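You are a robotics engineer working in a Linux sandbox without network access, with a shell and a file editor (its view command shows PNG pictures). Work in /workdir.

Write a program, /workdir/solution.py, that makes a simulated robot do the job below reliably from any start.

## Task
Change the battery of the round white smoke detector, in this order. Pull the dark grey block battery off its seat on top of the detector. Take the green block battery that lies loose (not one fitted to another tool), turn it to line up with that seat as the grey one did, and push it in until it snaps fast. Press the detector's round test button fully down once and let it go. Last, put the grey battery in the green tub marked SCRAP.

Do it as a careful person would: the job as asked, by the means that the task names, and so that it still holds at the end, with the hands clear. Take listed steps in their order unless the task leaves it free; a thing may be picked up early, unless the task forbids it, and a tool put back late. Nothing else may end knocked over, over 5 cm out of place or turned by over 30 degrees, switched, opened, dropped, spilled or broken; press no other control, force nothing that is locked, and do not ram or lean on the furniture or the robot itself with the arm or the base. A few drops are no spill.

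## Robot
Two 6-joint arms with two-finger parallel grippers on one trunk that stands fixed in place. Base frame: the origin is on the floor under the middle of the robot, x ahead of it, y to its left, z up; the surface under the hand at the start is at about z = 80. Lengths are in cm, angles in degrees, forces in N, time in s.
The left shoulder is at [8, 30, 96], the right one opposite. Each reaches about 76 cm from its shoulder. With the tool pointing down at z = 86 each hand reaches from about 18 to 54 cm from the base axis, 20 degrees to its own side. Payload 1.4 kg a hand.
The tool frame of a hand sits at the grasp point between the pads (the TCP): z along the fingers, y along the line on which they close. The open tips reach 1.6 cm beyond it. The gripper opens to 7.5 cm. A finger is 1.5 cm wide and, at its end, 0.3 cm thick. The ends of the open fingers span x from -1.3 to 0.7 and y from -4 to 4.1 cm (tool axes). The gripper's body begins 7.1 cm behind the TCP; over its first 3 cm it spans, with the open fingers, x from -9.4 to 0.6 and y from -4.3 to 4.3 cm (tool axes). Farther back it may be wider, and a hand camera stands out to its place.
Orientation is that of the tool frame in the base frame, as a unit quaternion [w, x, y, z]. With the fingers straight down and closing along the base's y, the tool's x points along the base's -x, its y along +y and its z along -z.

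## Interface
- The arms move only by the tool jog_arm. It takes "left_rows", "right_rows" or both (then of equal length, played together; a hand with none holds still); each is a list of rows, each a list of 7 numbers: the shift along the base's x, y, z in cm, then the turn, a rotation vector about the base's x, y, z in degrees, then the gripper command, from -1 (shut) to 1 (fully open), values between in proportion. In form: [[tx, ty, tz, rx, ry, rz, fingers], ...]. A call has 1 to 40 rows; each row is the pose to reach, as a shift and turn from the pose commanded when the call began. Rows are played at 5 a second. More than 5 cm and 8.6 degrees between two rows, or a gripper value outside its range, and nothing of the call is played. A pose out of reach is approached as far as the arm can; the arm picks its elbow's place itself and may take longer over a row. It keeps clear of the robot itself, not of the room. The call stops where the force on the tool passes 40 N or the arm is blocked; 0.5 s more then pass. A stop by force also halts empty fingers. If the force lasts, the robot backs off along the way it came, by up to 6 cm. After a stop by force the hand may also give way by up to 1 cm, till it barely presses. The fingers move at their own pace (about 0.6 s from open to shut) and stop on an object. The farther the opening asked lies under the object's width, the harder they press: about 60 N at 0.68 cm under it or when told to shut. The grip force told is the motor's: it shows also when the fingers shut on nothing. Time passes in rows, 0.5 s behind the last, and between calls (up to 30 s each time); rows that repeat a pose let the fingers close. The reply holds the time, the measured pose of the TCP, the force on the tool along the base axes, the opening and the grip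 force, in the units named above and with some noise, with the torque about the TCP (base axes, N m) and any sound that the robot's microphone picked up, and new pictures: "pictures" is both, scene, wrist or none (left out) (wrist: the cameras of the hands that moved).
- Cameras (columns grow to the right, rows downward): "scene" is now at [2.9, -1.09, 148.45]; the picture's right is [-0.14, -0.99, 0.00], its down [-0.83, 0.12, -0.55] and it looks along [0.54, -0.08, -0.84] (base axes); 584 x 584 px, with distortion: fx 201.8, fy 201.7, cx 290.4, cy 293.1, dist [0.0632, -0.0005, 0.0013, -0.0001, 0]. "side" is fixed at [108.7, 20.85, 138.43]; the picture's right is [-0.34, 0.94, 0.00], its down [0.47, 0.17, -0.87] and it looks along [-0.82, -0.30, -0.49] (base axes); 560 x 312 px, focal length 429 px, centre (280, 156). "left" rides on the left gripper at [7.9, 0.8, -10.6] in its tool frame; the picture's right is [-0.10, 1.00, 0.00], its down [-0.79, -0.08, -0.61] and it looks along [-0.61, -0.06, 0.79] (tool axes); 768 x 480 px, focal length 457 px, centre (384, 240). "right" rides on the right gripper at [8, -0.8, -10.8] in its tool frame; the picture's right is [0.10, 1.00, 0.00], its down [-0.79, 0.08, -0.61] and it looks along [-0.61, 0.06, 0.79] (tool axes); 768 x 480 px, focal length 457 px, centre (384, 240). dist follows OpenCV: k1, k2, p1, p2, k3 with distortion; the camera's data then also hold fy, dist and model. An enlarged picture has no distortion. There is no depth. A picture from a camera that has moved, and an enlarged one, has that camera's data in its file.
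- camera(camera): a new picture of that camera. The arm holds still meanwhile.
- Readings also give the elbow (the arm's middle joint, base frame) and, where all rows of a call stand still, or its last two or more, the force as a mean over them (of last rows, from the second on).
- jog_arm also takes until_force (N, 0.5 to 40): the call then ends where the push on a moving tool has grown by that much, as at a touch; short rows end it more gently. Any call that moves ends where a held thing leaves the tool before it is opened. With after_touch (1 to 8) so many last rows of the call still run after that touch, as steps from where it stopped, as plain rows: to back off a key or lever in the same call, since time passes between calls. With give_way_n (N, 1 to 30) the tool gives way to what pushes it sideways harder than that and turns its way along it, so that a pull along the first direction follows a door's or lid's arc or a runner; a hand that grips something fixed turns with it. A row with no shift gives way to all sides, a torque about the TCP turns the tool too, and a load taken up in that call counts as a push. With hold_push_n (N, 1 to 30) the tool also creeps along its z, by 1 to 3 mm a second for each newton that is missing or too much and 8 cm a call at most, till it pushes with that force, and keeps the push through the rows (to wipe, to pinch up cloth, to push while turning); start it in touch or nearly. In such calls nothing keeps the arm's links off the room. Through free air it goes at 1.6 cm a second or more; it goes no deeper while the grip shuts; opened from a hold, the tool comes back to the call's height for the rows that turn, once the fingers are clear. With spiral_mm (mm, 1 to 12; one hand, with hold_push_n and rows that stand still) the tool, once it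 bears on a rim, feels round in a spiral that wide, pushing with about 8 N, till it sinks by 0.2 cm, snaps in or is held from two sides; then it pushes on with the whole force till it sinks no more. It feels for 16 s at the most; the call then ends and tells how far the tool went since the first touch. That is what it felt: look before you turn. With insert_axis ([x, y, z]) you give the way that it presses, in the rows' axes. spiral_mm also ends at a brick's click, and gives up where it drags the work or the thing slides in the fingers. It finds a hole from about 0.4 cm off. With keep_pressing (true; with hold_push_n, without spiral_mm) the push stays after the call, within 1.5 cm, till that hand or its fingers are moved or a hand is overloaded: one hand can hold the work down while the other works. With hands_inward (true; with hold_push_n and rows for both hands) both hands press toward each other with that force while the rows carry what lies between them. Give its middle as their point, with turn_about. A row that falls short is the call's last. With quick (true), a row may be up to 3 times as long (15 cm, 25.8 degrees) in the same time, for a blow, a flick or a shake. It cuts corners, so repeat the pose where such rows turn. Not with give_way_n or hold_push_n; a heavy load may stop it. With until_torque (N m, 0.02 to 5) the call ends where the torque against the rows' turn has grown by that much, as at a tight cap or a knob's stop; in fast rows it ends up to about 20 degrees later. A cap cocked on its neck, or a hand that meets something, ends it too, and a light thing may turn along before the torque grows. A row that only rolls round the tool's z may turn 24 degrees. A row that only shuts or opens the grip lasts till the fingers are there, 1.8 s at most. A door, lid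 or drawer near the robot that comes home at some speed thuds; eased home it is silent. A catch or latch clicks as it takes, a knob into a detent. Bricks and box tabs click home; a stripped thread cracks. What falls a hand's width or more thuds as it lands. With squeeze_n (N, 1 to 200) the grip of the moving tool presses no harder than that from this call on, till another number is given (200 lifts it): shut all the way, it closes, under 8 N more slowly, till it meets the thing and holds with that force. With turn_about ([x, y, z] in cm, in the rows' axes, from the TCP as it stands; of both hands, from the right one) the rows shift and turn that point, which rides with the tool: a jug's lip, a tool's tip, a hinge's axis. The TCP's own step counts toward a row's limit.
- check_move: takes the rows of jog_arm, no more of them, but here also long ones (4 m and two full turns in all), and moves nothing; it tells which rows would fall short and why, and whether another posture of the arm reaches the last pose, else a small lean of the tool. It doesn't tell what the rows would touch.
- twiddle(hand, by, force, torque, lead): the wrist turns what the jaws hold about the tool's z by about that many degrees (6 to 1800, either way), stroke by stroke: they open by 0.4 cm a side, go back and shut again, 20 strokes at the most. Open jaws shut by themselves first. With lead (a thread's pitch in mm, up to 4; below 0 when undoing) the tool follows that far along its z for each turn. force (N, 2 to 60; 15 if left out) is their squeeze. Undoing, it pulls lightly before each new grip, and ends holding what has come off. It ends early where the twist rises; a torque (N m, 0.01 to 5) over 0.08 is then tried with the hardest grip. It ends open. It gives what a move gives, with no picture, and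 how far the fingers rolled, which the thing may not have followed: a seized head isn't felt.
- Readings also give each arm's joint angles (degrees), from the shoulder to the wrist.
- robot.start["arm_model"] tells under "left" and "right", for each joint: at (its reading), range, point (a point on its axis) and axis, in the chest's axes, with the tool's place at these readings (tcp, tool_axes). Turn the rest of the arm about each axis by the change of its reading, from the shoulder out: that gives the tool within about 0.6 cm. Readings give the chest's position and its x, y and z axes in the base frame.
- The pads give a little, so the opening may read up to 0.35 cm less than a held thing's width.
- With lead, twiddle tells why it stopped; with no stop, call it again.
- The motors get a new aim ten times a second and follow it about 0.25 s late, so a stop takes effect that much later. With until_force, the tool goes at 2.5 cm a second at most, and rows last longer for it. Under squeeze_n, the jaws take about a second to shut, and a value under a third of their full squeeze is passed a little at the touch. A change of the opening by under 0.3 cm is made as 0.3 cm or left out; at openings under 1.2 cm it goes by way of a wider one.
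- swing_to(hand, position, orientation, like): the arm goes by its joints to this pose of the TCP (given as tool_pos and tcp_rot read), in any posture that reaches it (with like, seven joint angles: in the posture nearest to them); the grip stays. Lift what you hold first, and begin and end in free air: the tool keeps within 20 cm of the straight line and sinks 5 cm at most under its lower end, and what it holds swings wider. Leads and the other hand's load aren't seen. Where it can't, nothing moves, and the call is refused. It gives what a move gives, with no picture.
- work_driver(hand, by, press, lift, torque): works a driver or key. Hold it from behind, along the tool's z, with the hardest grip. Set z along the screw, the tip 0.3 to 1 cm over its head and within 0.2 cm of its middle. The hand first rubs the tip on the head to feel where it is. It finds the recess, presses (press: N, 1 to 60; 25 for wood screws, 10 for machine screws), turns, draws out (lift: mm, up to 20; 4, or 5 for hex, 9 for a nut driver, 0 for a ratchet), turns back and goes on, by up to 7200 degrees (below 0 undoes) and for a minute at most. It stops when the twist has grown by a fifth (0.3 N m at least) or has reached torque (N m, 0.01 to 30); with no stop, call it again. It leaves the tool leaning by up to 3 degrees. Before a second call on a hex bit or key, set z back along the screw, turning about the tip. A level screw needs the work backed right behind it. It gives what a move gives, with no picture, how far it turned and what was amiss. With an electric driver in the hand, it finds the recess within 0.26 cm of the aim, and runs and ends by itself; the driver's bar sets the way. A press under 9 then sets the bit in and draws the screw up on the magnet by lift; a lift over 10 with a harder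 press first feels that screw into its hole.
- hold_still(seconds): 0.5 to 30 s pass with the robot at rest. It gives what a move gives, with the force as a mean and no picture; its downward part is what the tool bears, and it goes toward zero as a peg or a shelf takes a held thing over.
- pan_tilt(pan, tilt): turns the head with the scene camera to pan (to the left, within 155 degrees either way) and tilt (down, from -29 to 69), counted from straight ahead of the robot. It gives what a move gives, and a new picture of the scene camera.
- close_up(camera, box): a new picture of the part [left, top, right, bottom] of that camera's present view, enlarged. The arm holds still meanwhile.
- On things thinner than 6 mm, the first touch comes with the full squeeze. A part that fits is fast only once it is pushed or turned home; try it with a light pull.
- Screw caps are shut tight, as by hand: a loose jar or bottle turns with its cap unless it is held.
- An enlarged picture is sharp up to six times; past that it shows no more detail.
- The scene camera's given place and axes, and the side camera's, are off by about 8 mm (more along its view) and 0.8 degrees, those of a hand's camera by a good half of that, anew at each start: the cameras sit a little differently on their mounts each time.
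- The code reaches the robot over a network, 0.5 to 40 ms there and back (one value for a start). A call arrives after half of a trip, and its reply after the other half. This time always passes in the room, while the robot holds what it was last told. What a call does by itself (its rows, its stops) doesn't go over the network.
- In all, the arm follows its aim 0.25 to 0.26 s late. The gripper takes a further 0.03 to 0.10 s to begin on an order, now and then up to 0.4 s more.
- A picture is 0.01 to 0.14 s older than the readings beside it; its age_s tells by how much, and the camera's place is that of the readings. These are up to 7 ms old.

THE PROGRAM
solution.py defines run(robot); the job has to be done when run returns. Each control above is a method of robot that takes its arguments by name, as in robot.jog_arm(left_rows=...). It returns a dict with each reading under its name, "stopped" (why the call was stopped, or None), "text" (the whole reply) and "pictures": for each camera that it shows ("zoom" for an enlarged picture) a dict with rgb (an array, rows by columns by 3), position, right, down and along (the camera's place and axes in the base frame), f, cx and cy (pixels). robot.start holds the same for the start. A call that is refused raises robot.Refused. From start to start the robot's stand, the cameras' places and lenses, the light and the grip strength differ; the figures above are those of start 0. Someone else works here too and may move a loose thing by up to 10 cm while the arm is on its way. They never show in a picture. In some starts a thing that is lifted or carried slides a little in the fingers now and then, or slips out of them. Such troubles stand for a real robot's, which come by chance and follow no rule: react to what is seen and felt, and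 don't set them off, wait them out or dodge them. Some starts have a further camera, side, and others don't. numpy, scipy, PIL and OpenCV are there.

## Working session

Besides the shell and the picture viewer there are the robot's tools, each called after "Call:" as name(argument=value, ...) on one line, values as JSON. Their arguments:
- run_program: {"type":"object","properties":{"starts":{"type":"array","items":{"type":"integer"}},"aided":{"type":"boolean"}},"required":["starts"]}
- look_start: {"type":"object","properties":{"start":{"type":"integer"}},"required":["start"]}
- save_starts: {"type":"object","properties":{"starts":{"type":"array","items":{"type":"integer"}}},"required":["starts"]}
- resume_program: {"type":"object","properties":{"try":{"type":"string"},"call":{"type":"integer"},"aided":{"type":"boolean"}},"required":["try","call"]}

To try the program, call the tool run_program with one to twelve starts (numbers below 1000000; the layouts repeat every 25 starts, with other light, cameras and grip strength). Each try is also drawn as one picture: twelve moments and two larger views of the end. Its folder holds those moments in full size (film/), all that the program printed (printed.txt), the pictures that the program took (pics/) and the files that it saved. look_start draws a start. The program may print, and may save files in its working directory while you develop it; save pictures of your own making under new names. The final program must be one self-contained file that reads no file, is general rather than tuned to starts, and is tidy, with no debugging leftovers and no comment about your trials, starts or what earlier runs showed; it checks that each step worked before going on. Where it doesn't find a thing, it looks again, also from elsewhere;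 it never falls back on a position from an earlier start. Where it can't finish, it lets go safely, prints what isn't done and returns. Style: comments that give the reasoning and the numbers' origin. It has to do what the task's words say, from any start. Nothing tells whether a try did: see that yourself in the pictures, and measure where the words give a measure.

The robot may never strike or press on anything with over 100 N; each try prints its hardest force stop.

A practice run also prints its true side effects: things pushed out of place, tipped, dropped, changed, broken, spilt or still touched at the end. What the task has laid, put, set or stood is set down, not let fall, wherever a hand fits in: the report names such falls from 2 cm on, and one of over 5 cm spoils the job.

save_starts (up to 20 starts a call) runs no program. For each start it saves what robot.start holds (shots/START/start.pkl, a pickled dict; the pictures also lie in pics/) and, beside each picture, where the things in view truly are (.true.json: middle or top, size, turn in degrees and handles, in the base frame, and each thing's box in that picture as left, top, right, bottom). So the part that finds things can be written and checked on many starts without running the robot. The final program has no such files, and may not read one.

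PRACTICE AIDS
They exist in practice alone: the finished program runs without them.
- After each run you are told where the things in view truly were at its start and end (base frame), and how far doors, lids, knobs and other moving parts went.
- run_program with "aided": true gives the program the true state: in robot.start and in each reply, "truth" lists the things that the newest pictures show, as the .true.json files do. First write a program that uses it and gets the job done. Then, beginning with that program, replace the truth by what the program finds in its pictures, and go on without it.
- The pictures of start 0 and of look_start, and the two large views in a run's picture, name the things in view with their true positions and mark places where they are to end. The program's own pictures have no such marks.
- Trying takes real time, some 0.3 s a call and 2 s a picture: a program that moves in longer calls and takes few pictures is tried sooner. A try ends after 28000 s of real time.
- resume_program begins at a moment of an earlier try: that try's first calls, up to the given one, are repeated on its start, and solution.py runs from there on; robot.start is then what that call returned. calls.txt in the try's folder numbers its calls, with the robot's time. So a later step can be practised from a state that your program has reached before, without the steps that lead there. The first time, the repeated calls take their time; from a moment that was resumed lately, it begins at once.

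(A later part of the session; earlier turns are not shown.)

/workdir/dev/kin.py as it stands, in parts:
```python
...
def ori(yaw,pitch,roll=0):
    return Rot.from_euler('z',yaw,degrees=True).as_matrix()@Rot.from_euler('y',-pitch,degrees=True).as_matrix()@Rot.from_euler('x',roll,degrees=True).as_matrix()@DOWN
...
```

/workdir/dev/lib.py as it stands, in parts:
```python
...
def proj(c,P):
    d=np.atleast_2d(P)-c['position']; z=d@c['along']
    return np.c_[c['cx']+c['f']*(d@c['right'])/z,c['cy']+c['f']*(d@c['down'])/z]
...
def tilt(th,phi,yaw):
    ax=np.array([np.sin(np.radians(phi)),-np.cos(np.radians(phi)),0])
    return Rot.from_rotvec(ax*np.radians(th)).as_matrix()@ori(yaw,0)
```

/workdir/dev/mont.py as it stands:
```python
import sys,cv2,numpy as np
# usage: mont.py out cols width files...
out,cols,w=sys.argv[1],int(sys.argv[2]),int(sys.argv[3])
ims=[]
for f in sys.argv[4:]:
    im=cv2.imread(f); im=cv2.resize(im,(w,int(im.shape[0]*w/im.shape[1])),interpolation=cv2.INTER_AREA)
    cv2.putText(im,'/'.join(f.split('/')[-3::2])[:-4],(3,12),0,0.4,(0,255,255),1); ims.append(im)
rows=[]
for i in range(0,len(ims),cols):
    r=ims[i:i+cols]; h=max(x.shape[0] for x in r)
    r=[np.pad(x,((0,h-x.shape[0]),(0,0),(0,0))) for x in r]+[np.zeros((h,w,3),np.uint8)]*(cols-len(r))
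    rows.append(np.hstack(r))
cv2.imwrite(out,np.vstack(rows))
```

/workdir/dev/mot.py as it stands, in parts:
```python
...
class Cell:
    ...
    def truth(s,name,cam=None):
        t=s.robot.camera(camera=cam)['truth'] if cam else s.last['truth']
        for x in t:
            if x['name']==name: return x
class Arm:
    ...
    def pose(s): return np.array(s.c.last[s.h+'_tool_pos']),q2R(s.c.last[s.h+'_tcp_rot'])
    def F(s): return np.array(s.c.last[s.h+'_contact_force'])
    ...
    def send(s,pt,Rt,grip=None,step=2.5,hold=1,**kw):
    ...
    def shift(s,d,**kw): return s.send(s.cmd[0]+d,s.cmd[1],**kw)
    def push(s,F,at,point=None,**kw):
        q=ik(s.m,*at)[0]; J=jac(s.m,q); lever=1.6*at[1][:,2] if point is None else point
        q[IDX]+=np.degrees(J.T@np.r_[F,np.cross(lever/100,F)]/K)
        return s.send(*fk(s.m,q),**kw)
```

View /workdir/view/a.png

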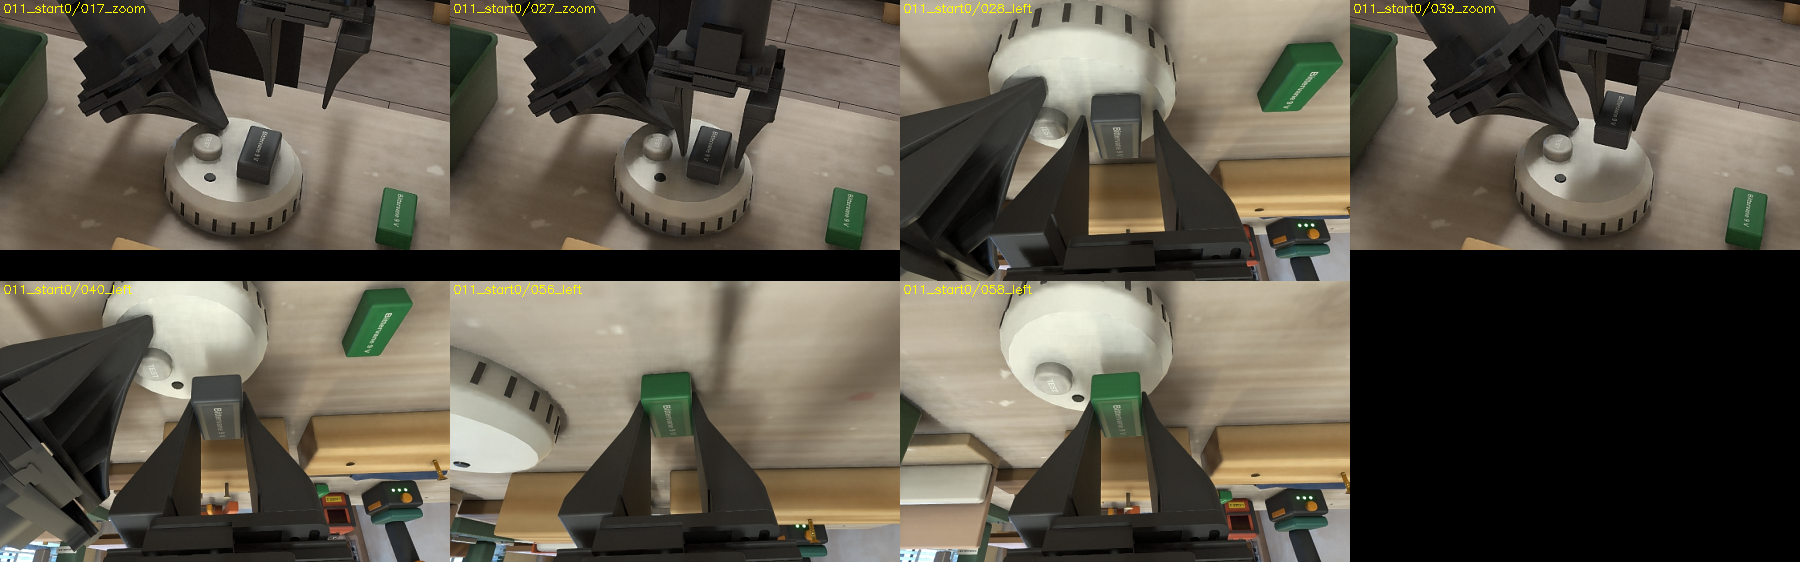

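```bash
cd /workdir; cat > dev/exp_tol.py <<'EOF'
from mot import *
def go(robot,tests,fs=(3,6,9,12,15,18,22)):
    c=Cell(robot); L=c.L
    G='green block battery'
    for dx,dy,dyaw,dp in tests:
        for i in range(4):
            d=c.truth('smoke detector','left'); g=c.truth(G)
            a=np.radians(d['yaw']); seat=np.array(d['centre'])+[-2*np.sin(a),2*np.cos(a),2.4]
            e=seat+[dx,dy,0.7]-g['centre']; ey=d['yaw']+dyaw-g['yaw']
            if np.abs(e[:2]).max()<0.11 and abs(ey)<1.5 and i: break
            L.send(L.cmd[0]+e,Rot.from_euler('z',ey,degrees=True).as_matrix()@Rot.from_euler('y',dp if i==0 else 0,degrees=True).as_matrix()@L.cmd[1])
        up=L.cmd; p,R=L.pose(); at=(p-[0,0,g['centre'][2]-83.85],R)
        out=[]
        for f in fs:
            r=L.push(np.array([0,0,-f]),at,step=1); g=c.truth(G); d=c.truth('smoke detector')
            snd=[l for l in r['text'].split('\n') if 'heard' in l]
            if f in (fs[0],fs[-1]) or snd: out.append(f"f{f} Fz{L.F()[2]} {(np.array(g['centre'])-d['centre']-[0,2,0]).round(1)} y{g['yaw']-d['yaw']} t{g['tilt']} {snd or ''}")
            if snd or r['stopped']: break
        print((dx,dy,dyaw,dp),' | '.join(out))
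        if snd or r['stopped']:
            L.push(np.array([0,0,-1]),at,step=1); L.shift([0,0,0],grip=0.1,hold=2); L.shift([0,0,4],pictures='wrist'); print(c.truth(G),c.truth('smoke detector'));return
        L.send(*up,step=1)
EOF
cat > solution.py <<'EOF'
import sys; sys.path.insert(0,'/workdir/dev')
from exp_tol import *
def run(robot):
    go(robot,[(0,d,0,0) for d in (1.2,1.0,0.8,0.6,0.5,0.4,0.3,0.2,0.1,0)])
EOF
```

```text
(no output)
```

Call:
resume_program(try="011_start0", call=48, aided=true)

```text
start 0: the program ran to its end; ended at 184 s after 118 calls; force stops 0; side effects: none; picture: runs/012_start0/film.png
truly, at the start (base frame, cm): smoke detector middle [50.0, 10.0, 81.5], turned 0.0 degrees; smoke detector test button middle [50.0, 7.8, 83.4], slid to -0.0 (shut 0.0, open 0.4); grey block battery middle [50.0, 12.0, 83.9], turned 0.0 degrees; green offcut tub middle [52.0, -18.0, 83.5], turned -90.0 degrees; green block battery middle [50.0, 23.0, 80.8], turned 0.0 degrees; pipe offcut middle [49.2, -21.0, 81.1], turned -81.0 degrees; pipe offcut middle [52.2, -20.9, 81.1], turned -63.0 degrees; pipe offcut middle [49.2, -14.0, 81.1], turned -90.0 degrees; pipe offcut middle [52.2, -13.9, 81.1], turned -72.0 degrees; pipe offcut middle [55.2, -13.9, 81.1], turned -54.0 degrees; oak moulding middle [67.0, -39.0, 84.0], turned -90.0 degrees; fixing batten middle [68.0, 37.0, 82.2], turned -90.0 degrees; skirting sample middle [67.5, -16.0, 85.9], turned -90.0 degrees; stud offcut middle [68.0, 12.0, 83.1], turned -90.0 degrees; claw hammer middle [80.8, 31.3, 81.6], turned -90.0 degrees; dowel joint block middle [81.0, -20.0, 82.0], turned -90.0 degrees
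truly, at the end (base frame, cm): smoke detector middle [49.9, 10.5, 81.5], turned 1.0 degrees; smoke detector test button middle [49.9, 8.3, 83.4], slid to -0.0 (shut 0.0, open 0.4); grey block battery middle [42.0, -1.4, 80.8], turned 2.0 degrees; green offcut tub middle [52.0, -18.0, 83.5], turned -90.0 degrees; green block battery middle [49.8, 12.5, 83.9], turned 1.0 degrees; pipe offcut middle [49.2, -14.0, 81.1], turned -90.0 degrees; pipe offcut middle [52.2, -13.9, 81.1], turned -72.0 degrees; pipe offcut middle [49.2, -21.0, 81.1], turned -81.0 degrees; proud nail middle [68.0, 12.0, 87.3], slid to 0.0 (shut 0.0, open 1.6); stud offcut middle [68.0, 12.0, 83.1], turned -90.0 degrees; pipe offcut middle [55.2, -13.9, 81.1], turned -54.0 degrees; pipe offcut middle [52.2, -20.9, 81.1], turned -63.0 degrees; sunk screw head middle [68.0, 27.0, 84.4], turned to -0.0 degrees (shut 0.0, open 360.0); skirting sample middle [67.5, -16.0, 85.9], turned -90.0 degrees; middle screw head middle [68.0, 37.0, 86.6], turned to -0.0 degrees (shut 0.0, open 360.0); middle screw middle [68.0, 37.0, 85.3], slid to -0.0 (shut 0.0, open 2.2)
truly, parts that move: smoke detector test button slides from 0 (shut) to 4 (open) mm: -0 at the start, -0 to -0 on the way, -0 at the end; proud nail slides from 0 (shut) to 16 (open) mm: 0 at the start, 0 to 0 on the way, 0 at the end; sunk screw head turns from 0 (shut) to 360 (open) degrees: -0 at the start, -0 to -0 on the way, -0 at the end; middle screw head turns from 0 (shut) to 360 (open) degrees: -0 at the start, -0 to -0 on the way, -0 at the end; middle screw slides from 0 (shut) to 22 (open) mm: -0 at the start, -0 to -0 on the way, -0 at the end
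(0, 1.2, 0, 0) f3 Fz4.1 [-0.3  1.3  2.4] y0.0 t1  | f22 Fz21.2 [-0.3  1.3  2.3] y0.0 t0 
(0, 1.0, 0, 0) f3 Fz5.2 [-0.3  1.2  2.4] y0.0 t0  | f22 Fz22.1 [-0.2  1.2  2.3] y0.0 t0 
(0, 0.8, 0, 0) f3 Fz3.0 [-0.4  0.9  2.4] y0.0 t1  | f22 Fz20.0 [-0.4  0.9  2.3] y0.0 t0 
(0, 0.6, 0, 0) f3 Fz3.4 [-0.4  0.9  2.4] y0.0 t0  | f22 Fz21.3 [-0.4  0.9  2.3] y0.0 t0 
(0, 0.5, 0, 0) f3 Fz4.7 [-0.2  0.7  2.4] y0.0 t0  | f22 Fz21.4 [-0.1  0.7  2.3] y0.0 t0 
(0, 0.4, 0, 0) f3 Fz3.7 [-0.2  0.5  2.4] y0.0 t0  | f22 Fz21.0 [-0.2  0.6  2.3] y0.0 t0 
(0, 0.3, 0, 0) f3 Fz4.0 [-0.3  0.4  2.4] y0.0 t1  | f22 Fz21.0 [-0.3  0.4  2.3] y0.0 t0 
(0, 0.2, 0, 0) f3 Fz4.0 [-0.2  0.4  2.3] y0.0 t0  | f22 Fz21.3 [-0.2  0.4  2.3] y0.0 t0 
(0, 0.1, 0, 0) f3 Fz3.5 [-0.1  0.1  2.6] y0.0 t1  | f15 Fz15.2 [-0.1  0.1  2.4] y0.0 t0 ['heard: snap']
{'name': 'green block battery', 'centre': [49.8, 12.5, 83.9], 'size': [4.6, 2.6, 1.7], 'yaw': 1.0, 'tilt': 0, 'foot_top_z': [83.1, 84.8]} {'name': 'smoke detector', 'centre': [49.9, 10.5, 81.5], 'size': [11.0, 11.0, 3.0], 'yaw': 1.0, 'tilt': 0, 'foot_top_z': [80.0, 83.0]}
```

```bash
cd /workdir; cat > dev/exp_tol.py <<'EOF'
from mot import *
def go(robot,tests,fs=(3,10,18)):
    c=Cell(robot); L=c.L
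    G='green block battery'
    def off():
        d=c.truth('smoke detector'); g=c.truth(G); a=np.radians(d['yaw'])
        return np.array(g['centre'])-d['centre']-[-2*np.sin(a),2*np.cos(a),0], g['yaw']-d['yaw'], g['tilt']
    p,R0=L.pose(); o,y,t=off(); base=p-o+[0,0,2.35]; R0=Rot.from_euler('z',-y,degrees=True).as_matrix()@R0
    for dx,dy,dyaw,dp in tests:
        R=Rot.from_euler('z',dyaw,degrees=True).as_matrix()@Rot.from_euler('y',dp,degrees=True).as_matrix()@R0
        lift=np.array([0,0,2.3*abs(np.sin(np.radians(dp)))])
        for i in range(4):
            at=(base+[dx,dy,0]+lift,R)
            L.send(at[0]+[0,0,1.8],R); L.push(np.array([0,0,-2.5]),at,step=0.7)
            o,y,t=off(); e=np.array([dx,dy])-o[:2]
            if np.abs(e).max()<0.08: break
            if i<3: base[:2]+=e*0.8
        out=[]
        for f in fs:
            r=L.push(np.array([0,0,-f]),at,step=1); o,y,t=off()
            snd=[l for l in r['text'].split('\n') if 'heard' in l]
            out.append(f"f{f} {o.round(2)} y{y} t{t} {snd or ''}")
            if snd or r['stopped']: break
        print((dx,dy,dyaw,dp),' | '.join(out))
        if snd or r['stopped']: return
        L.push(np.array([0,0,-1]),at,step=1)
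EOF
cat > solution.py <<'EOF'
import sys; sys.path.insert(0,'/workdir/dev')
from exp_tol import *
def run(robot):
    go(robot,[(d,0,0,0) for d in (0.5,0.4,0.3,0.2,0.1,0)])
EOF
```

```text
(no output)
```

Call:
resume_program(try="011_start0", call=48, aided=true)

```text
start 0: the program ran to its end; ended at 131 s after 47 calls; force stops 0; side effects: new cell is still touched; picture: runs/013_start0/film.png
truly, at the start (base frame, cm): smoke detector middle [50.0, 10.0, 81.5], turned 0.0 degrees; smoke detector test button middle [50.0, 7.8, 83.4], slid to -0.0 (shut 0.0, open 0.4); grey block battery middle [50.0, 12.0, 83.9], turned 0.0 degrees; green offcut tub middle [52.0, -18.0, 83.5], turned -90.0 degrees; green block battery middle [50.0, 23.0, 80.8], turned 0.0 degrees; pipe offcut middle [49.2, -21.0, 81.1], turned -81.0 degrees; pipe offcut middle [52.2, -20.9, 81.1], turned -63.0 degrees; pipe offcut middle [49.2, -14.0, 81.1], turned -90.0 degrees; pipe offcut middle [52.2, -13.9, 81.1], turned -72.0 degrees; pipe offcut middle [55.2, -13.9, 81.1], turned -54.0 degrees; oak moulding middle [67.0, -39.0, 84.0], turned -90.0 degrees; fixing batten middle [68.0, 37.0, 82.2], turned -90.0 degrees; skirting sample middle [67.5, -16.0, 85.9], turned -90.0 degrees; stud offcut middle [68.0, 12.0, 83.1], turned -90.0 degrees; claw hammer middle [80.8, 31.3, 81.6], turned -90.0 degrees; dowel joint block middle [81.0, -20.0, 82.0], turned -90.0 degrees
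truly, at the end (base frame, cm): smoke detector middle [52.3, 10.1, 81.5], turned -5.0 degrees; smoke detector test button middle [52.1, 7.9, 83.4], slid to -0.0 (shut 0.0, open 0.4); grey block battery middle [42.0, -1.4, 80.8], turned 2.0 degrees; green offcut tub middle [52.0, -18.0, 83.5], turned -90.0 degrees; green block battery middle [52.4, 12.1, 83.9], turned -1.0 degrees; stud offcut middle [68.0, 12.0, 83.1], turned -90.0 degrees; proud nail middle [68.0, 12.0, 87.3], slid to 0.0 (shut 0.0, open 1.6); pipe offcut middle [49.2, -14.0, 81.1], turned -90.0 degrees; pipe offcut middle [52.2, -13.9, 81.1], turned -72.0 degrees; pipe offcut middle [49.2, -21.0, 81.1], turned -81.0 degrees; pipe offcut middle [55.2, -13.9, 81.1], turned -54.0 degrees; pipe offcut middle [52.2, -20.9, 81.1], turned -63.0 degrees; sunk screw head middle [68.0, 27.0, 84.4], turned to -0.0 degrees (shut 0.0, open 360.0); middle screw middle [68.0, 37.0, 85.3], slid to -0.0 (shut 0.0, open 2.2); middle screw head middle [68.0, 37.0, 86.6], turned to -0.0 degrees (shut 0.0, open 360.0); fixing batten middle [68.0, 37.0, 82.2], turned -90.0 degrees
truly, parts that move: smoke detector test button slides from 0 (shut) to 4 (open) mm: -0 at the start, -0 to -0 on the way, -0 at the end; proud nail slides from 0 (shut) to 16 (open) mm: 0 at the start, 0 to 0 on the way, 0 at the end; sunk screw head turns from 0 (shut) to 360 (open) degrees: -0 at the start, -0 to -0 on the way, -0 at the end; middle screw head turns from 0 (shut) to 360 (open) degrees: -0 at the start, -0 to -0 on the way, -0 at the end; middle screw slides from 0 (shut) to 22 (open) mm: -0 at the start, -0 to -0 on the way, -0 at the end
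(0.5, 0, 0, 0) f3 [0.43 0.   2.4 ] y1.0 t1  | f10 [0.43 0.   2.4 ] y1.0 t1  | f18 [ 0.43 -0.1   2.4 ] y1.0 t0 
(0.4, 0, 0, 0) f3 [0.36 0.   2.4 ] y4.0 t1  | f10 [0.36 0.   2.4 ] y4.0 t1  | f18 [0.36 0.   2.3 ] y4.0 t0 
(0.3, 0, 0, 0) f3 [ 0.23 -0.09  2.4 ] y4.0 t1  | f10 [ 0.23 -0.09  2.4 ] y4.0 t1  | f18 [ 0.23 -0.09  2.4 ] y4.0 t1 
(0.2, 0, 0, 0) f3 [0.03 0.01 2.6 ] y4.0 t1  | f10 [0.03 0.01 2.5 ] y4.0 t1  | f18 [-0.07  0.01  2.4 ] y4.0 t1 ['heard: snap']
```

```bash
cd /workdir; sed -i 's/go(robot.*/go(robot,[(0,0,d,0) for d in (30,24,20,16,13,10,7,4,0)])/' solution.py
```

```text
(no output)
```

Call:
resume_program(try="011_start0", call=48, aided=true)

```text
start 0: the program ran to its end; ended at 71 s after 7 calls; force stops 0; side effects: new cell is still touched; picture: runs/014_start0/film.png
truly, at the start (base frame, cm): smoke detector middle [50.0, 10.0, 81.5], turned 0.0 degrees; smoke detector test button middle [50.0, 7.8, 83.4], slid to -0.0 (shut 0.0, open 0.4); grey block battery middle [50.0, 12.0, 83.9], turned 0.0 degrees; green offcut tub middle [52.0, -18.0, 83.5], turned -90.0 degrees; green block battery middle [50.0, 23.0, 80.8], turned 0.0 degrees; pipe offcut middle [49.2, -21.0, 81.1], turned -81.0 degrees; pipe offcut middle [52.2, -20.9, 81.1], turned -63.0 degrees; pipe offcut middle [49.2, -14.0, 81.1], turned -90.0 degrees; pipe offcut middle [52.2, -13.9, 81.1], turned -72.0 degrees; pipe offcut middle [55.2, -13.9, 81.1], turned -54.0 degrees; oak moulding middle [67.0, -39.0, 84.0], turned -90.0 degrees; fixing batten middle [68.0, 37.0, 82.2], turned -90.0 degrees; skirting sample middle [67.5, -16.0, 85.9], turned -90.0 degrees; stud offcut middle [68.0, 12.0, 83.1], turned -90.0 degrees; claw hammer middle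 [80.8, 31.3, 81.6], turned -90.0 degrees; dowel joint block middle [81.0, -20.0, 82.0], turned -90.0 degrees
truly, at the end (base frame, cm): smoke detector middle [50.1, 10.2, 81.5], turned 0.0 degrees; smoke detector test button middle [50.1, 8.0, 83.4], slid to -0.0 (shut 0.0, open 0.4); grey block battery middle [42.0, -1.4, 80.8], turned 2.0 degrees; green offcut tub middle [52.0, -18.0, 83.5], turned -90.0 degrees; green block battery middle [50.1, 12.2, 83.9], turned 30.0 degrees; pipe offcut middle [49.2, -14.0, 81.1], turned -90.0 degrees; pipe offcut middle [52.2, -13.9, 81.1], turned -72.0 degrees; stud offcut middle [68.0, 12.0, 83.1], turned -90.0 degrees; proud nail middle [68.0, 12.0, 87.3], slid to 0.0 (shut 0.0, open 1.6); pipe offcut middle [49.2, -21.0, 81.1], turned -81.0 degrees; pipe offcut middle [55.2, -13.9, 81.1], turned -54.0 degrees; pipe offcut middle [52.2, -20.9, 81.1], turned -63.0 degrees; sunk screw head middle [68.0, 27.0, 84.4], turned to -0.0 degrees (shut 0.0, open 360.0); skirting sample middle [67.5, -16.0, 85.9], turned -90.0 degrees; middle screw middle [68.0, 37.0, 85.3], slid to -0.0 (shut 0.0, open 2.2); middle screw head middle [68.0, 37.0, 86.6], turned to -0.0 degrees (shut 0.0, open 360.0)
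truly, parts that move: smoke detector test button slides from 0 (shut) to 4 (open) mm: -0 at the start, -0 to -0 on the way, -0 at the end; proud nail slides from 0 (shut) to 16 (open) mm: 0 at the start, 0 to 0 on the way, 0 at the end; sunk screw head turns from 0 (shut) to 360 (open) degrees: -0 at the start, -0 to -0 on the way, -0 at the end; middle screw head turns from 0 (shut) to 360 (open) degrees: -0 at the start, -0 to -0 on the way, -0 at the end; middle screw slides from 0 (shut) to 22 (open) mm: -0 at the start, -0 to -0 on the way, -0 at the end
(0, 0, 30, 0) f3 [0.  0.  2.6] y30.0 t1  | f10 [0.  0.  2.5] y30.0 t1  | f18 [0.  0.  2.4] y30.0 t1 ['heard: snap']
```

```bash
cd /workdir; sed -i 's/go(robot.*/go(robot,[(0,0,0,d) for d in (20,15,11,8,5,3,0)])/' solution.py
```

```text
(no output)
```

Call:
resume_program(try="011_start0", call=48, aided=true)

```text
start 0: the program ran to its end; ended at 144 s after 59 calls; force stops 0; side effects: new cell is still touched; picture: runs/015_start0/film.png
truly, at the start (base frame, cm): smoke detector middle [50.0, 10.0, 81.5], turned 0.0 degrees; smoke detector test button middle [50.0, 7.8, 83.4], slid to -0.0 (shut 0.0, open 0.4); grey block battery middle [50.0, 12.0, 83.9], turned 0.0 degrees; green offcut tub middle [52.0, -18.0, 83.5], turned -90.0 degrees; green block battery middle [50.0, 23.0, 80.8], turned 0.0 degrees; pipe offcut middle [49.2, -21.0, 81.1], turned -81.0 degrees; pipe offcut middle [52.2, -20.9, 81.1], turned -63.0 degrees; pipe offcut middle [49.2, -14.0, 81.1], turned -90.0 degrees; pipe offcut middle [52.2, -13.9, 81.1], turned -72.0 degrees; pipe offcut middle [55.2, -13.9, 81.1], turned -54.0 degrees; oak moulding middle [67.0, -39.0, 84.0], turned -90.0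 degrees; fixing batten middle [68.0, 37.0, 82.2], turned -90.0 degrees; skirting sample middle [67.5, -16.0, 85.9], turned -90.0 degrees; stud offcut middle [68.0, 12.0, 83.1], turned -90.0 degrees; claw hammer middle [80.8, 31.3, 81.6], turned -90.0 degrees; dowel joint block middle [81.0, -20.0, 82.0], turned -90.0 degrees
truly, at the end (base frame, cm): smoke detector middle [50.4, 10.1, 81.5], turned -1.0 degrees; smoke detector test button middle [50.4, 7.9, 83.4], slid to -0.0 (shut 0.0, open 0.4); grey block battery middle [42.0, -1.4, 80.8], turned 2.0 degrees; green offcut tub middle [52.0, -18.0, 83.5], turned -90.0 degrees; green block battery middle [50.5, 12.1, 83.9], turned 1.0 degrees; pipe offcut middle [49.2, -14.0, 81.1], turned -90.0 degrees; pipe offcut middle [52.2, -13.9, 81.1], turned -72.0 degrees; stud offcut middle [68.0, 12.0, 83.1], turned -90.0 degrees; proud nail middle [68.0, 12.0, 87.3], slid to 0.0 (shut 0.0, open 1.6); pipe offcut middle [49.2, -21.0, 81.1], turned -81.0 degrees; pipe offcut middle [55.2, -13.9, 81.1], turned -54.0 degrees; pipe offcut middle [52.2, -20.9, 81.1], turned -63.0 degrees; sunk screw head middle [68.0, 27.0, 84.4], turned to -0.0 degrees (shut 0.0, open 360.0); skirting sample middle [67.5, -16.0, 85.9], turned -90.0 degrees; middle screw middle [68.0, 37.0, 85.3], slid to -0.0 (shut 0.0, open 2.2); middle screw head middle [68.0, 37.0, 86.6], turned to -0.0 degrees (shut 0.0, open 360.0)
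truly, parts that move: smoke detector test button slides from 0 (shut) to 4 (open) mm: -0 at the start, -0 to -0 on the way, -0 at the end; proud nail slides from 0 (shut) to 16 (open) mm: 0 at the start, 0 to 0 on the way, 0 at the end; sunk screw head turns from 0 (shut) to 360 (open) degrees: -0 at the start, -0 to -0 on the way, -0 at the end; middle screw head turns from 0 (shut) to 360 (open) degrees: -0 at the start, -0 to -0 on the way, -0 at the end; middle screw slides from 0 (shut) to 22 (open) mm: -0 at the start, -0 to -0 on the way, -0 at the end
(0, 0, 0, 20) f3 [0.  0.  3.1] y1.0 t20  | f10 [0.  0.  3.1] y1.0 t20  | f18 [0.  0.  3.1] y1.0 t20 
(0, 0, 0, 15) f3 [ 0.1 -0.1  2.9] y1.0 t15  | f10 [ 0.1 -0.1  2.9] y1.0 t15  | f18 [ 0.1 -0.1  2.9] y1.0 t14 
(0, 0, 0, 11) f3 [ 0.  -0.1  2.9] y1.0 t11  | f10 [ 0.  -0.1  2.8] y1.0 t11  | f18 [ 0.  -0.1  2.8] y1.0 t10 
(0, 0, 0, 8) f3 [0.  0.  2.7] y1.0 t8  | f10 [0.  0.  2.7] y1.0 t8  | f18 [0.  0.  2.6] y1.0 t7 
(0, 0, 0, 5) f3 [0.1 0.  2.6] y1.0 t5  | f10 [0.1 0.  2.5] y1.0 t5  | f18 [0.1 0.  2.5] y1.0 t4 
(0, 0, 0, 3) f3 [0.07 0.   2.6 ] y2.0 t3  | f10 [0.07 0.   2.5 ] y2.0 t2  | f18 [0.07 0.   2.4 ] y2.0 t2 ['heard: snap']
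```

```bash
cd /workdir
cat > solution.py <<'EOF'
import sys; sys.path.insert(0,'/workdir/dev')
from mot import *
def run(robot):
    c=Cell(robot); L=c.L
    det=np.array(c.truth('smoke detector')['centre'])+[0,0,1.5]
    def zoom(P,r):
        cam=c.last['pictures']['left']; uv=proj(cam,P)[0]; s=457*r/((P-cam['position'])@cam['along'])
        robot.close_up(camera='left',box=[int(max(0,uv[0]-s*1.6)),int(max(0,uv[1]-s)),int(min(768,uv[0]+s*1.6)),int(min(480,uv[1]+s))])
    L.send([42,25,94],ori(0,20))
    for off,R in (([-6,1,7],ori(0,20)),([-5,2,4],ori(0,25)),([-3,2,4],ori(0,25)),([-1,2,4],ori(0,25)),([-5,6,5],ori(-30,20)),([-9,0,4],ori(0,35)),([-3,6,8],ori(-25,10))):
        L.send(det+off,R,pictures='wrist'); zoom(det,5.5)
    for off,R in (([-4,13,3],ori(0,25)),([-1,13,1.5],ori(0,25)),([-2,16,1.5],ori(-30,15))):
        L.send(det+off,R,pictures='wrist'); zoom(det+[0,13,-2.2],2.8)
EOF
```

```text
(no output)
```

Call:
run_program(starts=[0,6,13], aided=true)

```text
start 0: the program ran to its end; ended at 18 s after 21 calls; force stops 0; side effects: none; picture: runs/016_start0/film.png
truly, at the start (base frame, cm): smoke detector middle [50.0, 10.0, 81.5], turned 0.0 degrees; smoke detector test button middle [50.0, 7.8, 83.4], slid to -0.0 (shut 0.0, open 0.4); grey block battery middle [50.0, 12.0, 83.9], turned 0.0 degrees; green offcut tub middle [52.0, -18.0, 83.5], turned -90.0 degrees; green block battery middle [50.0, 23.0, 80.8], turned 0.0 degrees; pipe offcut middle [49.2, -21.0, 81.1], turned -81.0 degrees; pipe offcut middle [52.2, -20.9, 81.1], turned -63.0 degrees; pipe offcut middle [49.2, -14.0, 81.1], turned -90.0 degrees; pipe offcut middle [52.2, -13.9, 81.1], turned -72.0 degrees; pipe offcut middle [55.2, -13.9, 81.1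], turned -54.0 degrees; oak moulding middle [67.0, -39.0, 84.0], turned -90.0 degrees; fixing batten middle [68.0, 37.0, 82.2], turned -90.0 degrees; skirting sample middle [67.5, -16.0, 85.9], turned -90.0 degrees; stud offcut middle [68.0, 12.0, 83.1], turned -90.0 degrees; claw hammer middle [80.8, 31.3, 81.6], turned -90.0 degrees; dowel joint block middle [81.0, -20.0, 82.0], turned -90.0 degrees
truly, at the end (base frame, cm): smoke detector middle [50.0, 10.0, 81.5], turned 0.0 degrees; smoke detector test button middle [50.0, 7.8, 83.4], slid to -0.0 (shut 0.0, open 0.4); grey block battery middle [50.0, 12.0, 83.9], turned 0.0 degrees; green offcut tub middle [52.0, -18.0, 83.5], turned -90.0 degrees; green block battery middle [50.0, 23.0, 80.8], turned 0.0 degrees; pipe offcut middle [49.2, -21.0, 81.1], turned -81.0 degrees; pipe offcut middle [52.2, -20.9, 81.1], turned -63.0 degrees; pipe offcut middle [49.2, -14.0, 81.1], turned -90.0 degrees; pipe offcut middle [52.2, -13.9, 81.1], turned -72.0 degrees; fixing batten middle [68.0, 37.0, 82.2], turned -90.0 degrees; pipe offcut middle [55.2, -13.9, 81.1], turned -54.0 degrees; stud offcut middle [68.0, 12.0, 83.1], turned -90.0 degrees; oak moulding middle [67.0, -39.0, 84.0], turned -90.0 degrees; claw hammer middle [80.8, 31.3, 81.6], turned -90.0 degrees; skirting sample middle [67.5, -16.0, 85.9], turned -90.0 degrees; dark floorboard offcut middle [80.0, -2.0, 81.1], turned -90.0 degrees
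truly, parts that move: smoke detector test button slides from 0 (shut) to 4 (open) mm: -0 at the start, -0 to -0 on the way, -0 at the end; proud nail slides from 0 (shut) to 16 (open) mm: 0 at the start, 0 to 0 on the way, 0 at the end; middle screw head turns from 0 (shut) to 360 (open) degrees: -0 at the start, -0 to -0 on the way, -0 at the end; middle screw slides from 0 (shut) to 22 (open) mm: -0 at the start, -0 to -0 on the way, -0 at the end; sunk screw head turns from 0 (shut) to 360 (open) degrees: -0 at the start, -0 to -0 on the way, -0 at the end; left screw slides from 0 (shut) to 22 (open) mm: -0 at the start, -0 to -0 on the way, -0 at the end; left screw head turns from 0 (shut) to 360 (open) degrees: -0 at the start, -0 to -0 on the way, -0 at the end

start 6: the program ran to its end; ended at 17 s after 21 calls; force stops 0; side effects: none; picture: runs/016_start6/film.png
truly, at the start (base frame, cm): smoke detector middle [45.0, 5.0, 81.5], turned 0.0 degrees; smoke detector test button middle [45.0, 2.8, 83.4], slid to -0.0 (shut 0.0, open 0.4); grey block battery middle [45.0, 7.0, 83.9], turned 0.0 degrees; green offcut tub middle [47.0, -23.0, 83.5], turned -90.0 degrees; green block battery middle [45.0, 18.0, 80.8], turned 0.0 degrees; pipe offcut middle [44.2, -26.0, 81.1], turned -81.0 degrees; pipe offcut middle [47.2, -25.9, 81.1], turned -63.0 degrees; pipe offcut middle [44.2, -19.0, 81.1], turned -90.0 degrees; pipe offcut middle [47.2, -18.9, 81.1], turned -72.0 degrees; pipe offcut middle [50.2, -18.9, 81.1], turned -54.0 degrees; fixing batten middle [63.0, 32.0, 82.2], turned -90.0 degrees; sunk screw head middle [63.0, 22.0, 84.4], turned to -0.0 degrees (shut 0.0, open 360.0); stud offcut middle [63.0, 7.0, 83.1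], turned -90.0 degrees; skirting sample middle [62.5, -21.0, 85.9], turned -90.0 degrees; oak moulding middle [62.0, -44.0, 84.0], turned -90.0 degrees; claw hammer middle [75.8, 26.3, 81.6], turned -90.0 degrees
truly, at the end (base frame, cm): smoke detector middle [45.0, 5.0, 81.5], turned 0.0 degrees; smoke detector test button middle [45.0, 2.8, 83.4], slid to -0.0 (shut 0.0, open 0.4); grey block battery middle [45.0, 7.0, 83.9], turned 0.0 degrees; green offcut tub middle [47.0, -23.0, 83.5], turned -90.0 degrees; green block battery middle [45.0, 18.0, 80.8], turned 0.0 degrees; pipe offcut middle [44.2, -26.0, 81.1], turned -81.0 degrees; pipe offcut middle [47.2, -25.9, 81.1], turned -63.0 degrees; pipe offcut middle [44.2, -19.0, 81.1], turned -90.0 degrees; pipe offcut middle [47.2, -18.9, 81.1], turned -72.0 degrees; fixing batten middle [63.0, 32.0, 82.2], turned -90.0 degrees; pipe offcut middle [50.2, -18.9, 81.1], turned -54.0 degrees; stud offcut middle [63.0, 7.0, 83.1], turned -90.0 degrees; proud nail middle [63.0, 7.0, 87.3], slid to 0.0 (shut 0.0, open 1.6); claw hammer middle [75.8, 26.3, 81.6], turned -90.0 degrees; skirting sample middle [62.5, -21.0, 85.9], turned -90.0 degrees; oak moulding middle [62.0, -44.0, 84.0], turned -90.0 degrees
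truly, parts that move: smoke detector test button slides from 0 (shut) to 4 (open) mm: -0 at the start, -0 to -0 on the way, -0 at the end; sunk screw head turns from 0 (shut) to 360 (open) degrees: -0 at the start, -0 to -0 on the way, -0 at the end; proud nail slides from 0 (shut) to 16 (open) mm: 0 at the start, 0 to 0 on the way, 0 at the end; middle screw head turns from 0 (shut) to 360 (open) degrees: -0 at the start, -0 to -0 on the way, -0 at the end; middle screw slides from 0 (shut) to 22 (open) mm: -0 at the start, -0 to -0 on the way, -0 at the end; left screw slides from 0 (shut) to 22 (open) mm: -0 at the start, -0 to -0 on the way, -0 at the end; left screw head turns from 0 (shut) to 360 (open) degrees: -0 at the start, -0 to -0 on the way, -0 at the end

start 13: the program ran to its end; ended at 18 s after 21 calls; force stops 0; side effects: none; picture: runs/016_start13/film.png
truly, at the start (base frame, cm): smoke detector middle [50.0, 0.0, 81.5], turned 0.0 degrees; smoke detector test button middle [50.0, -2.2, 83.4], slid to -0.0 (shut 0.0, open 0.4); grey block battery middle [50.0, 2.0, 83.9], turned 0.0 degrees; green offcut tub middle [52.0, -28.0, 83.5], turned -90.0 degrees; pipe offcut middle [49.2, -31.0, 81.1], turned -81.0 degrees; pipe offcut middle [49.2, -24.0, 81.1], turned -90.0 degrees; pipe offcut middle [52.2, -30.9, 81.1], turned -63.0 degrees; pipe offcut middle [52.2, -23.9, 81.1], turned -72.0 degrees; pipe offcut middle [55.2, -23.9, 81.1], turned -54.0 degrees; green block battery middle [50.0, 13.0, 80.8], turned 0.0 degrees; fixing batten middle [68.0, 27.0, 82.2], turned -90.0 degrees; skirting sample middle [67.5, -26.0, 85.9], turned -90.0 degrees; oak moulding middle [67.0, -49.0, 84.0], turned -90.0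 degrees; proud nail middle [68.0, 2.0, 87.3], slid to 0.0 (shut 0.0, open 1.6); stud offcut middle [68.0, 2.0, 83.1], turned -90.0 degrees; claw hammer middle [80.8, 21.3, 81.6], turned -90.0 degrees
truly, at the end (base frame, cm): smoke detector middle [50.0, 0.0, 81.5], turned 0.0 degrees; smoke detector test button middle [50.0, -2.2, 83.4], slid to -0.0 (shut 0.0, open 0.4); grey block battery middle [50.0, 2.0, 83.9], turned 0.0 degrees; green offcut tub middle [52.0, -28.0, 83.5], turned -90.0 degrees; green block battery middle [50.0, 13.0, 80.8], turned 0.0 degrees; pipe offcut middle [49.2, -31.0, 81.1], turned -81.0 degrees; pipe offcut middle [49.2, -24.0, 81.1], turned -90.0 degrees; pipe offcut middle [52.2, -30.9, 81.1], turned -63.0 degrees; pipe offcut middle [52.2, -23.9, 81.1], turned -72.0 degrees; pipe offcut middle [55.2, -23.9, 81.1], turned -54.0 degrees; fixing batten middle [68.0, 27.0, 82.2], turned -90.0 degrees; stud offcut middle [68.0, 2.0, 83.1], turned -90.0 degrees; proud nail middle [68.0, 2.0, 87.3], slid to 0.0 (shut 0.0, open 1.6); skirting sample middle [67.5, -26.0, 85.9], turned -90.0 degrees; claw hammer middle [80.8, 21.3, 81.6], turned -90.0 degrees; oak moulding middle [67.0, -49.0, 84.0], turned -90.0 degrees
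truly, parts that move: smoke detector test button slides from 0 (shut) to 4 (open) mm: -0 at the start, -0 to -0 on the way, -0 at the end; proud nail slides from 0 (shut) to 16 (open) mm: 0 at the start, 0 to 0 on the way, 0 at the end; middle screw slides from 0 (shut) to 22 (open) mm: -0 at the start, -0 to -0 on the way, -0 at the end; sunk screw head turns from 0 (shut) to 360 (open) degrees: -0 at the start, -0 to -0 on the way, -0 at the end
```

```bash
cd /workdir; ls runs/016_start6/pics/*.png | xargs -n1 basename | tr '\n' ' '; python3 dev/mont.py view/a.png 3 620 runs/016_start0/pics/{002,004,012}_zoom.png runs/016_start6/pics/{002,008,014}_zoom.png runs/016_start13/pics/{006,010,018}_zoom.png
```

```text
000_left.png 000_right.png 000_scene.png 000_side.png 002_left.png 003_zoom.png 004_left.png 005_zoom.png 006_left.png 008_zoom.png 009_left.png 010_zoom.png 011_left.png 012_zoom.png 013_left.png 014_zoom.png 015_left.png 017_zoom.png 018_left.png 019_zoom.png 020_left.png 021_zoom.png 022_left.png 023_zoom.png [ WARN:0@0.006] global loadsave.cpp:275 findDecoder imread_('runs/016_start0/pics/002_zoom.png'): can't open/read file: check file path/integrity
Traceback (most recent call last):
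  File "/workdir/dev/mont.py", line 6, in <module>
    im=cv2.imread(f); im=cv2.resize(im,(w,int(im.shape[0]*w/im.shape[1])),interpolation=cv2.INTER_AREA)
                                              ^^^^^^^^
AttributeError: 'NoneType' object has no attribute 'shape'
```

```bash
cd /workdir; z() { ls runs/016_start$1/pics/*_zoom.png | sed -n "$2p"; }; python3 dev/mont.py view/a.png 3 620 $(z 0 1) $(z 0 2) $(z 0 7) $(z 6 1) $(z 6 4) $(z 6 6) $(z 13 3) $(z 13 5) $(z 13 9); cat $(z 0 1 | sed s/png/json/)
```

```text
{"position": [32.58, 11.73, 97.39], "right": [0.098, 0.9947, 0.0291], "down": [0.5305, -0.077, 0.8442], "along": [0.842, -0.0673, -0.5353], "f": 979.0, "cx": 403.3, "cy": 362.1, "age_s": 0.02}
```

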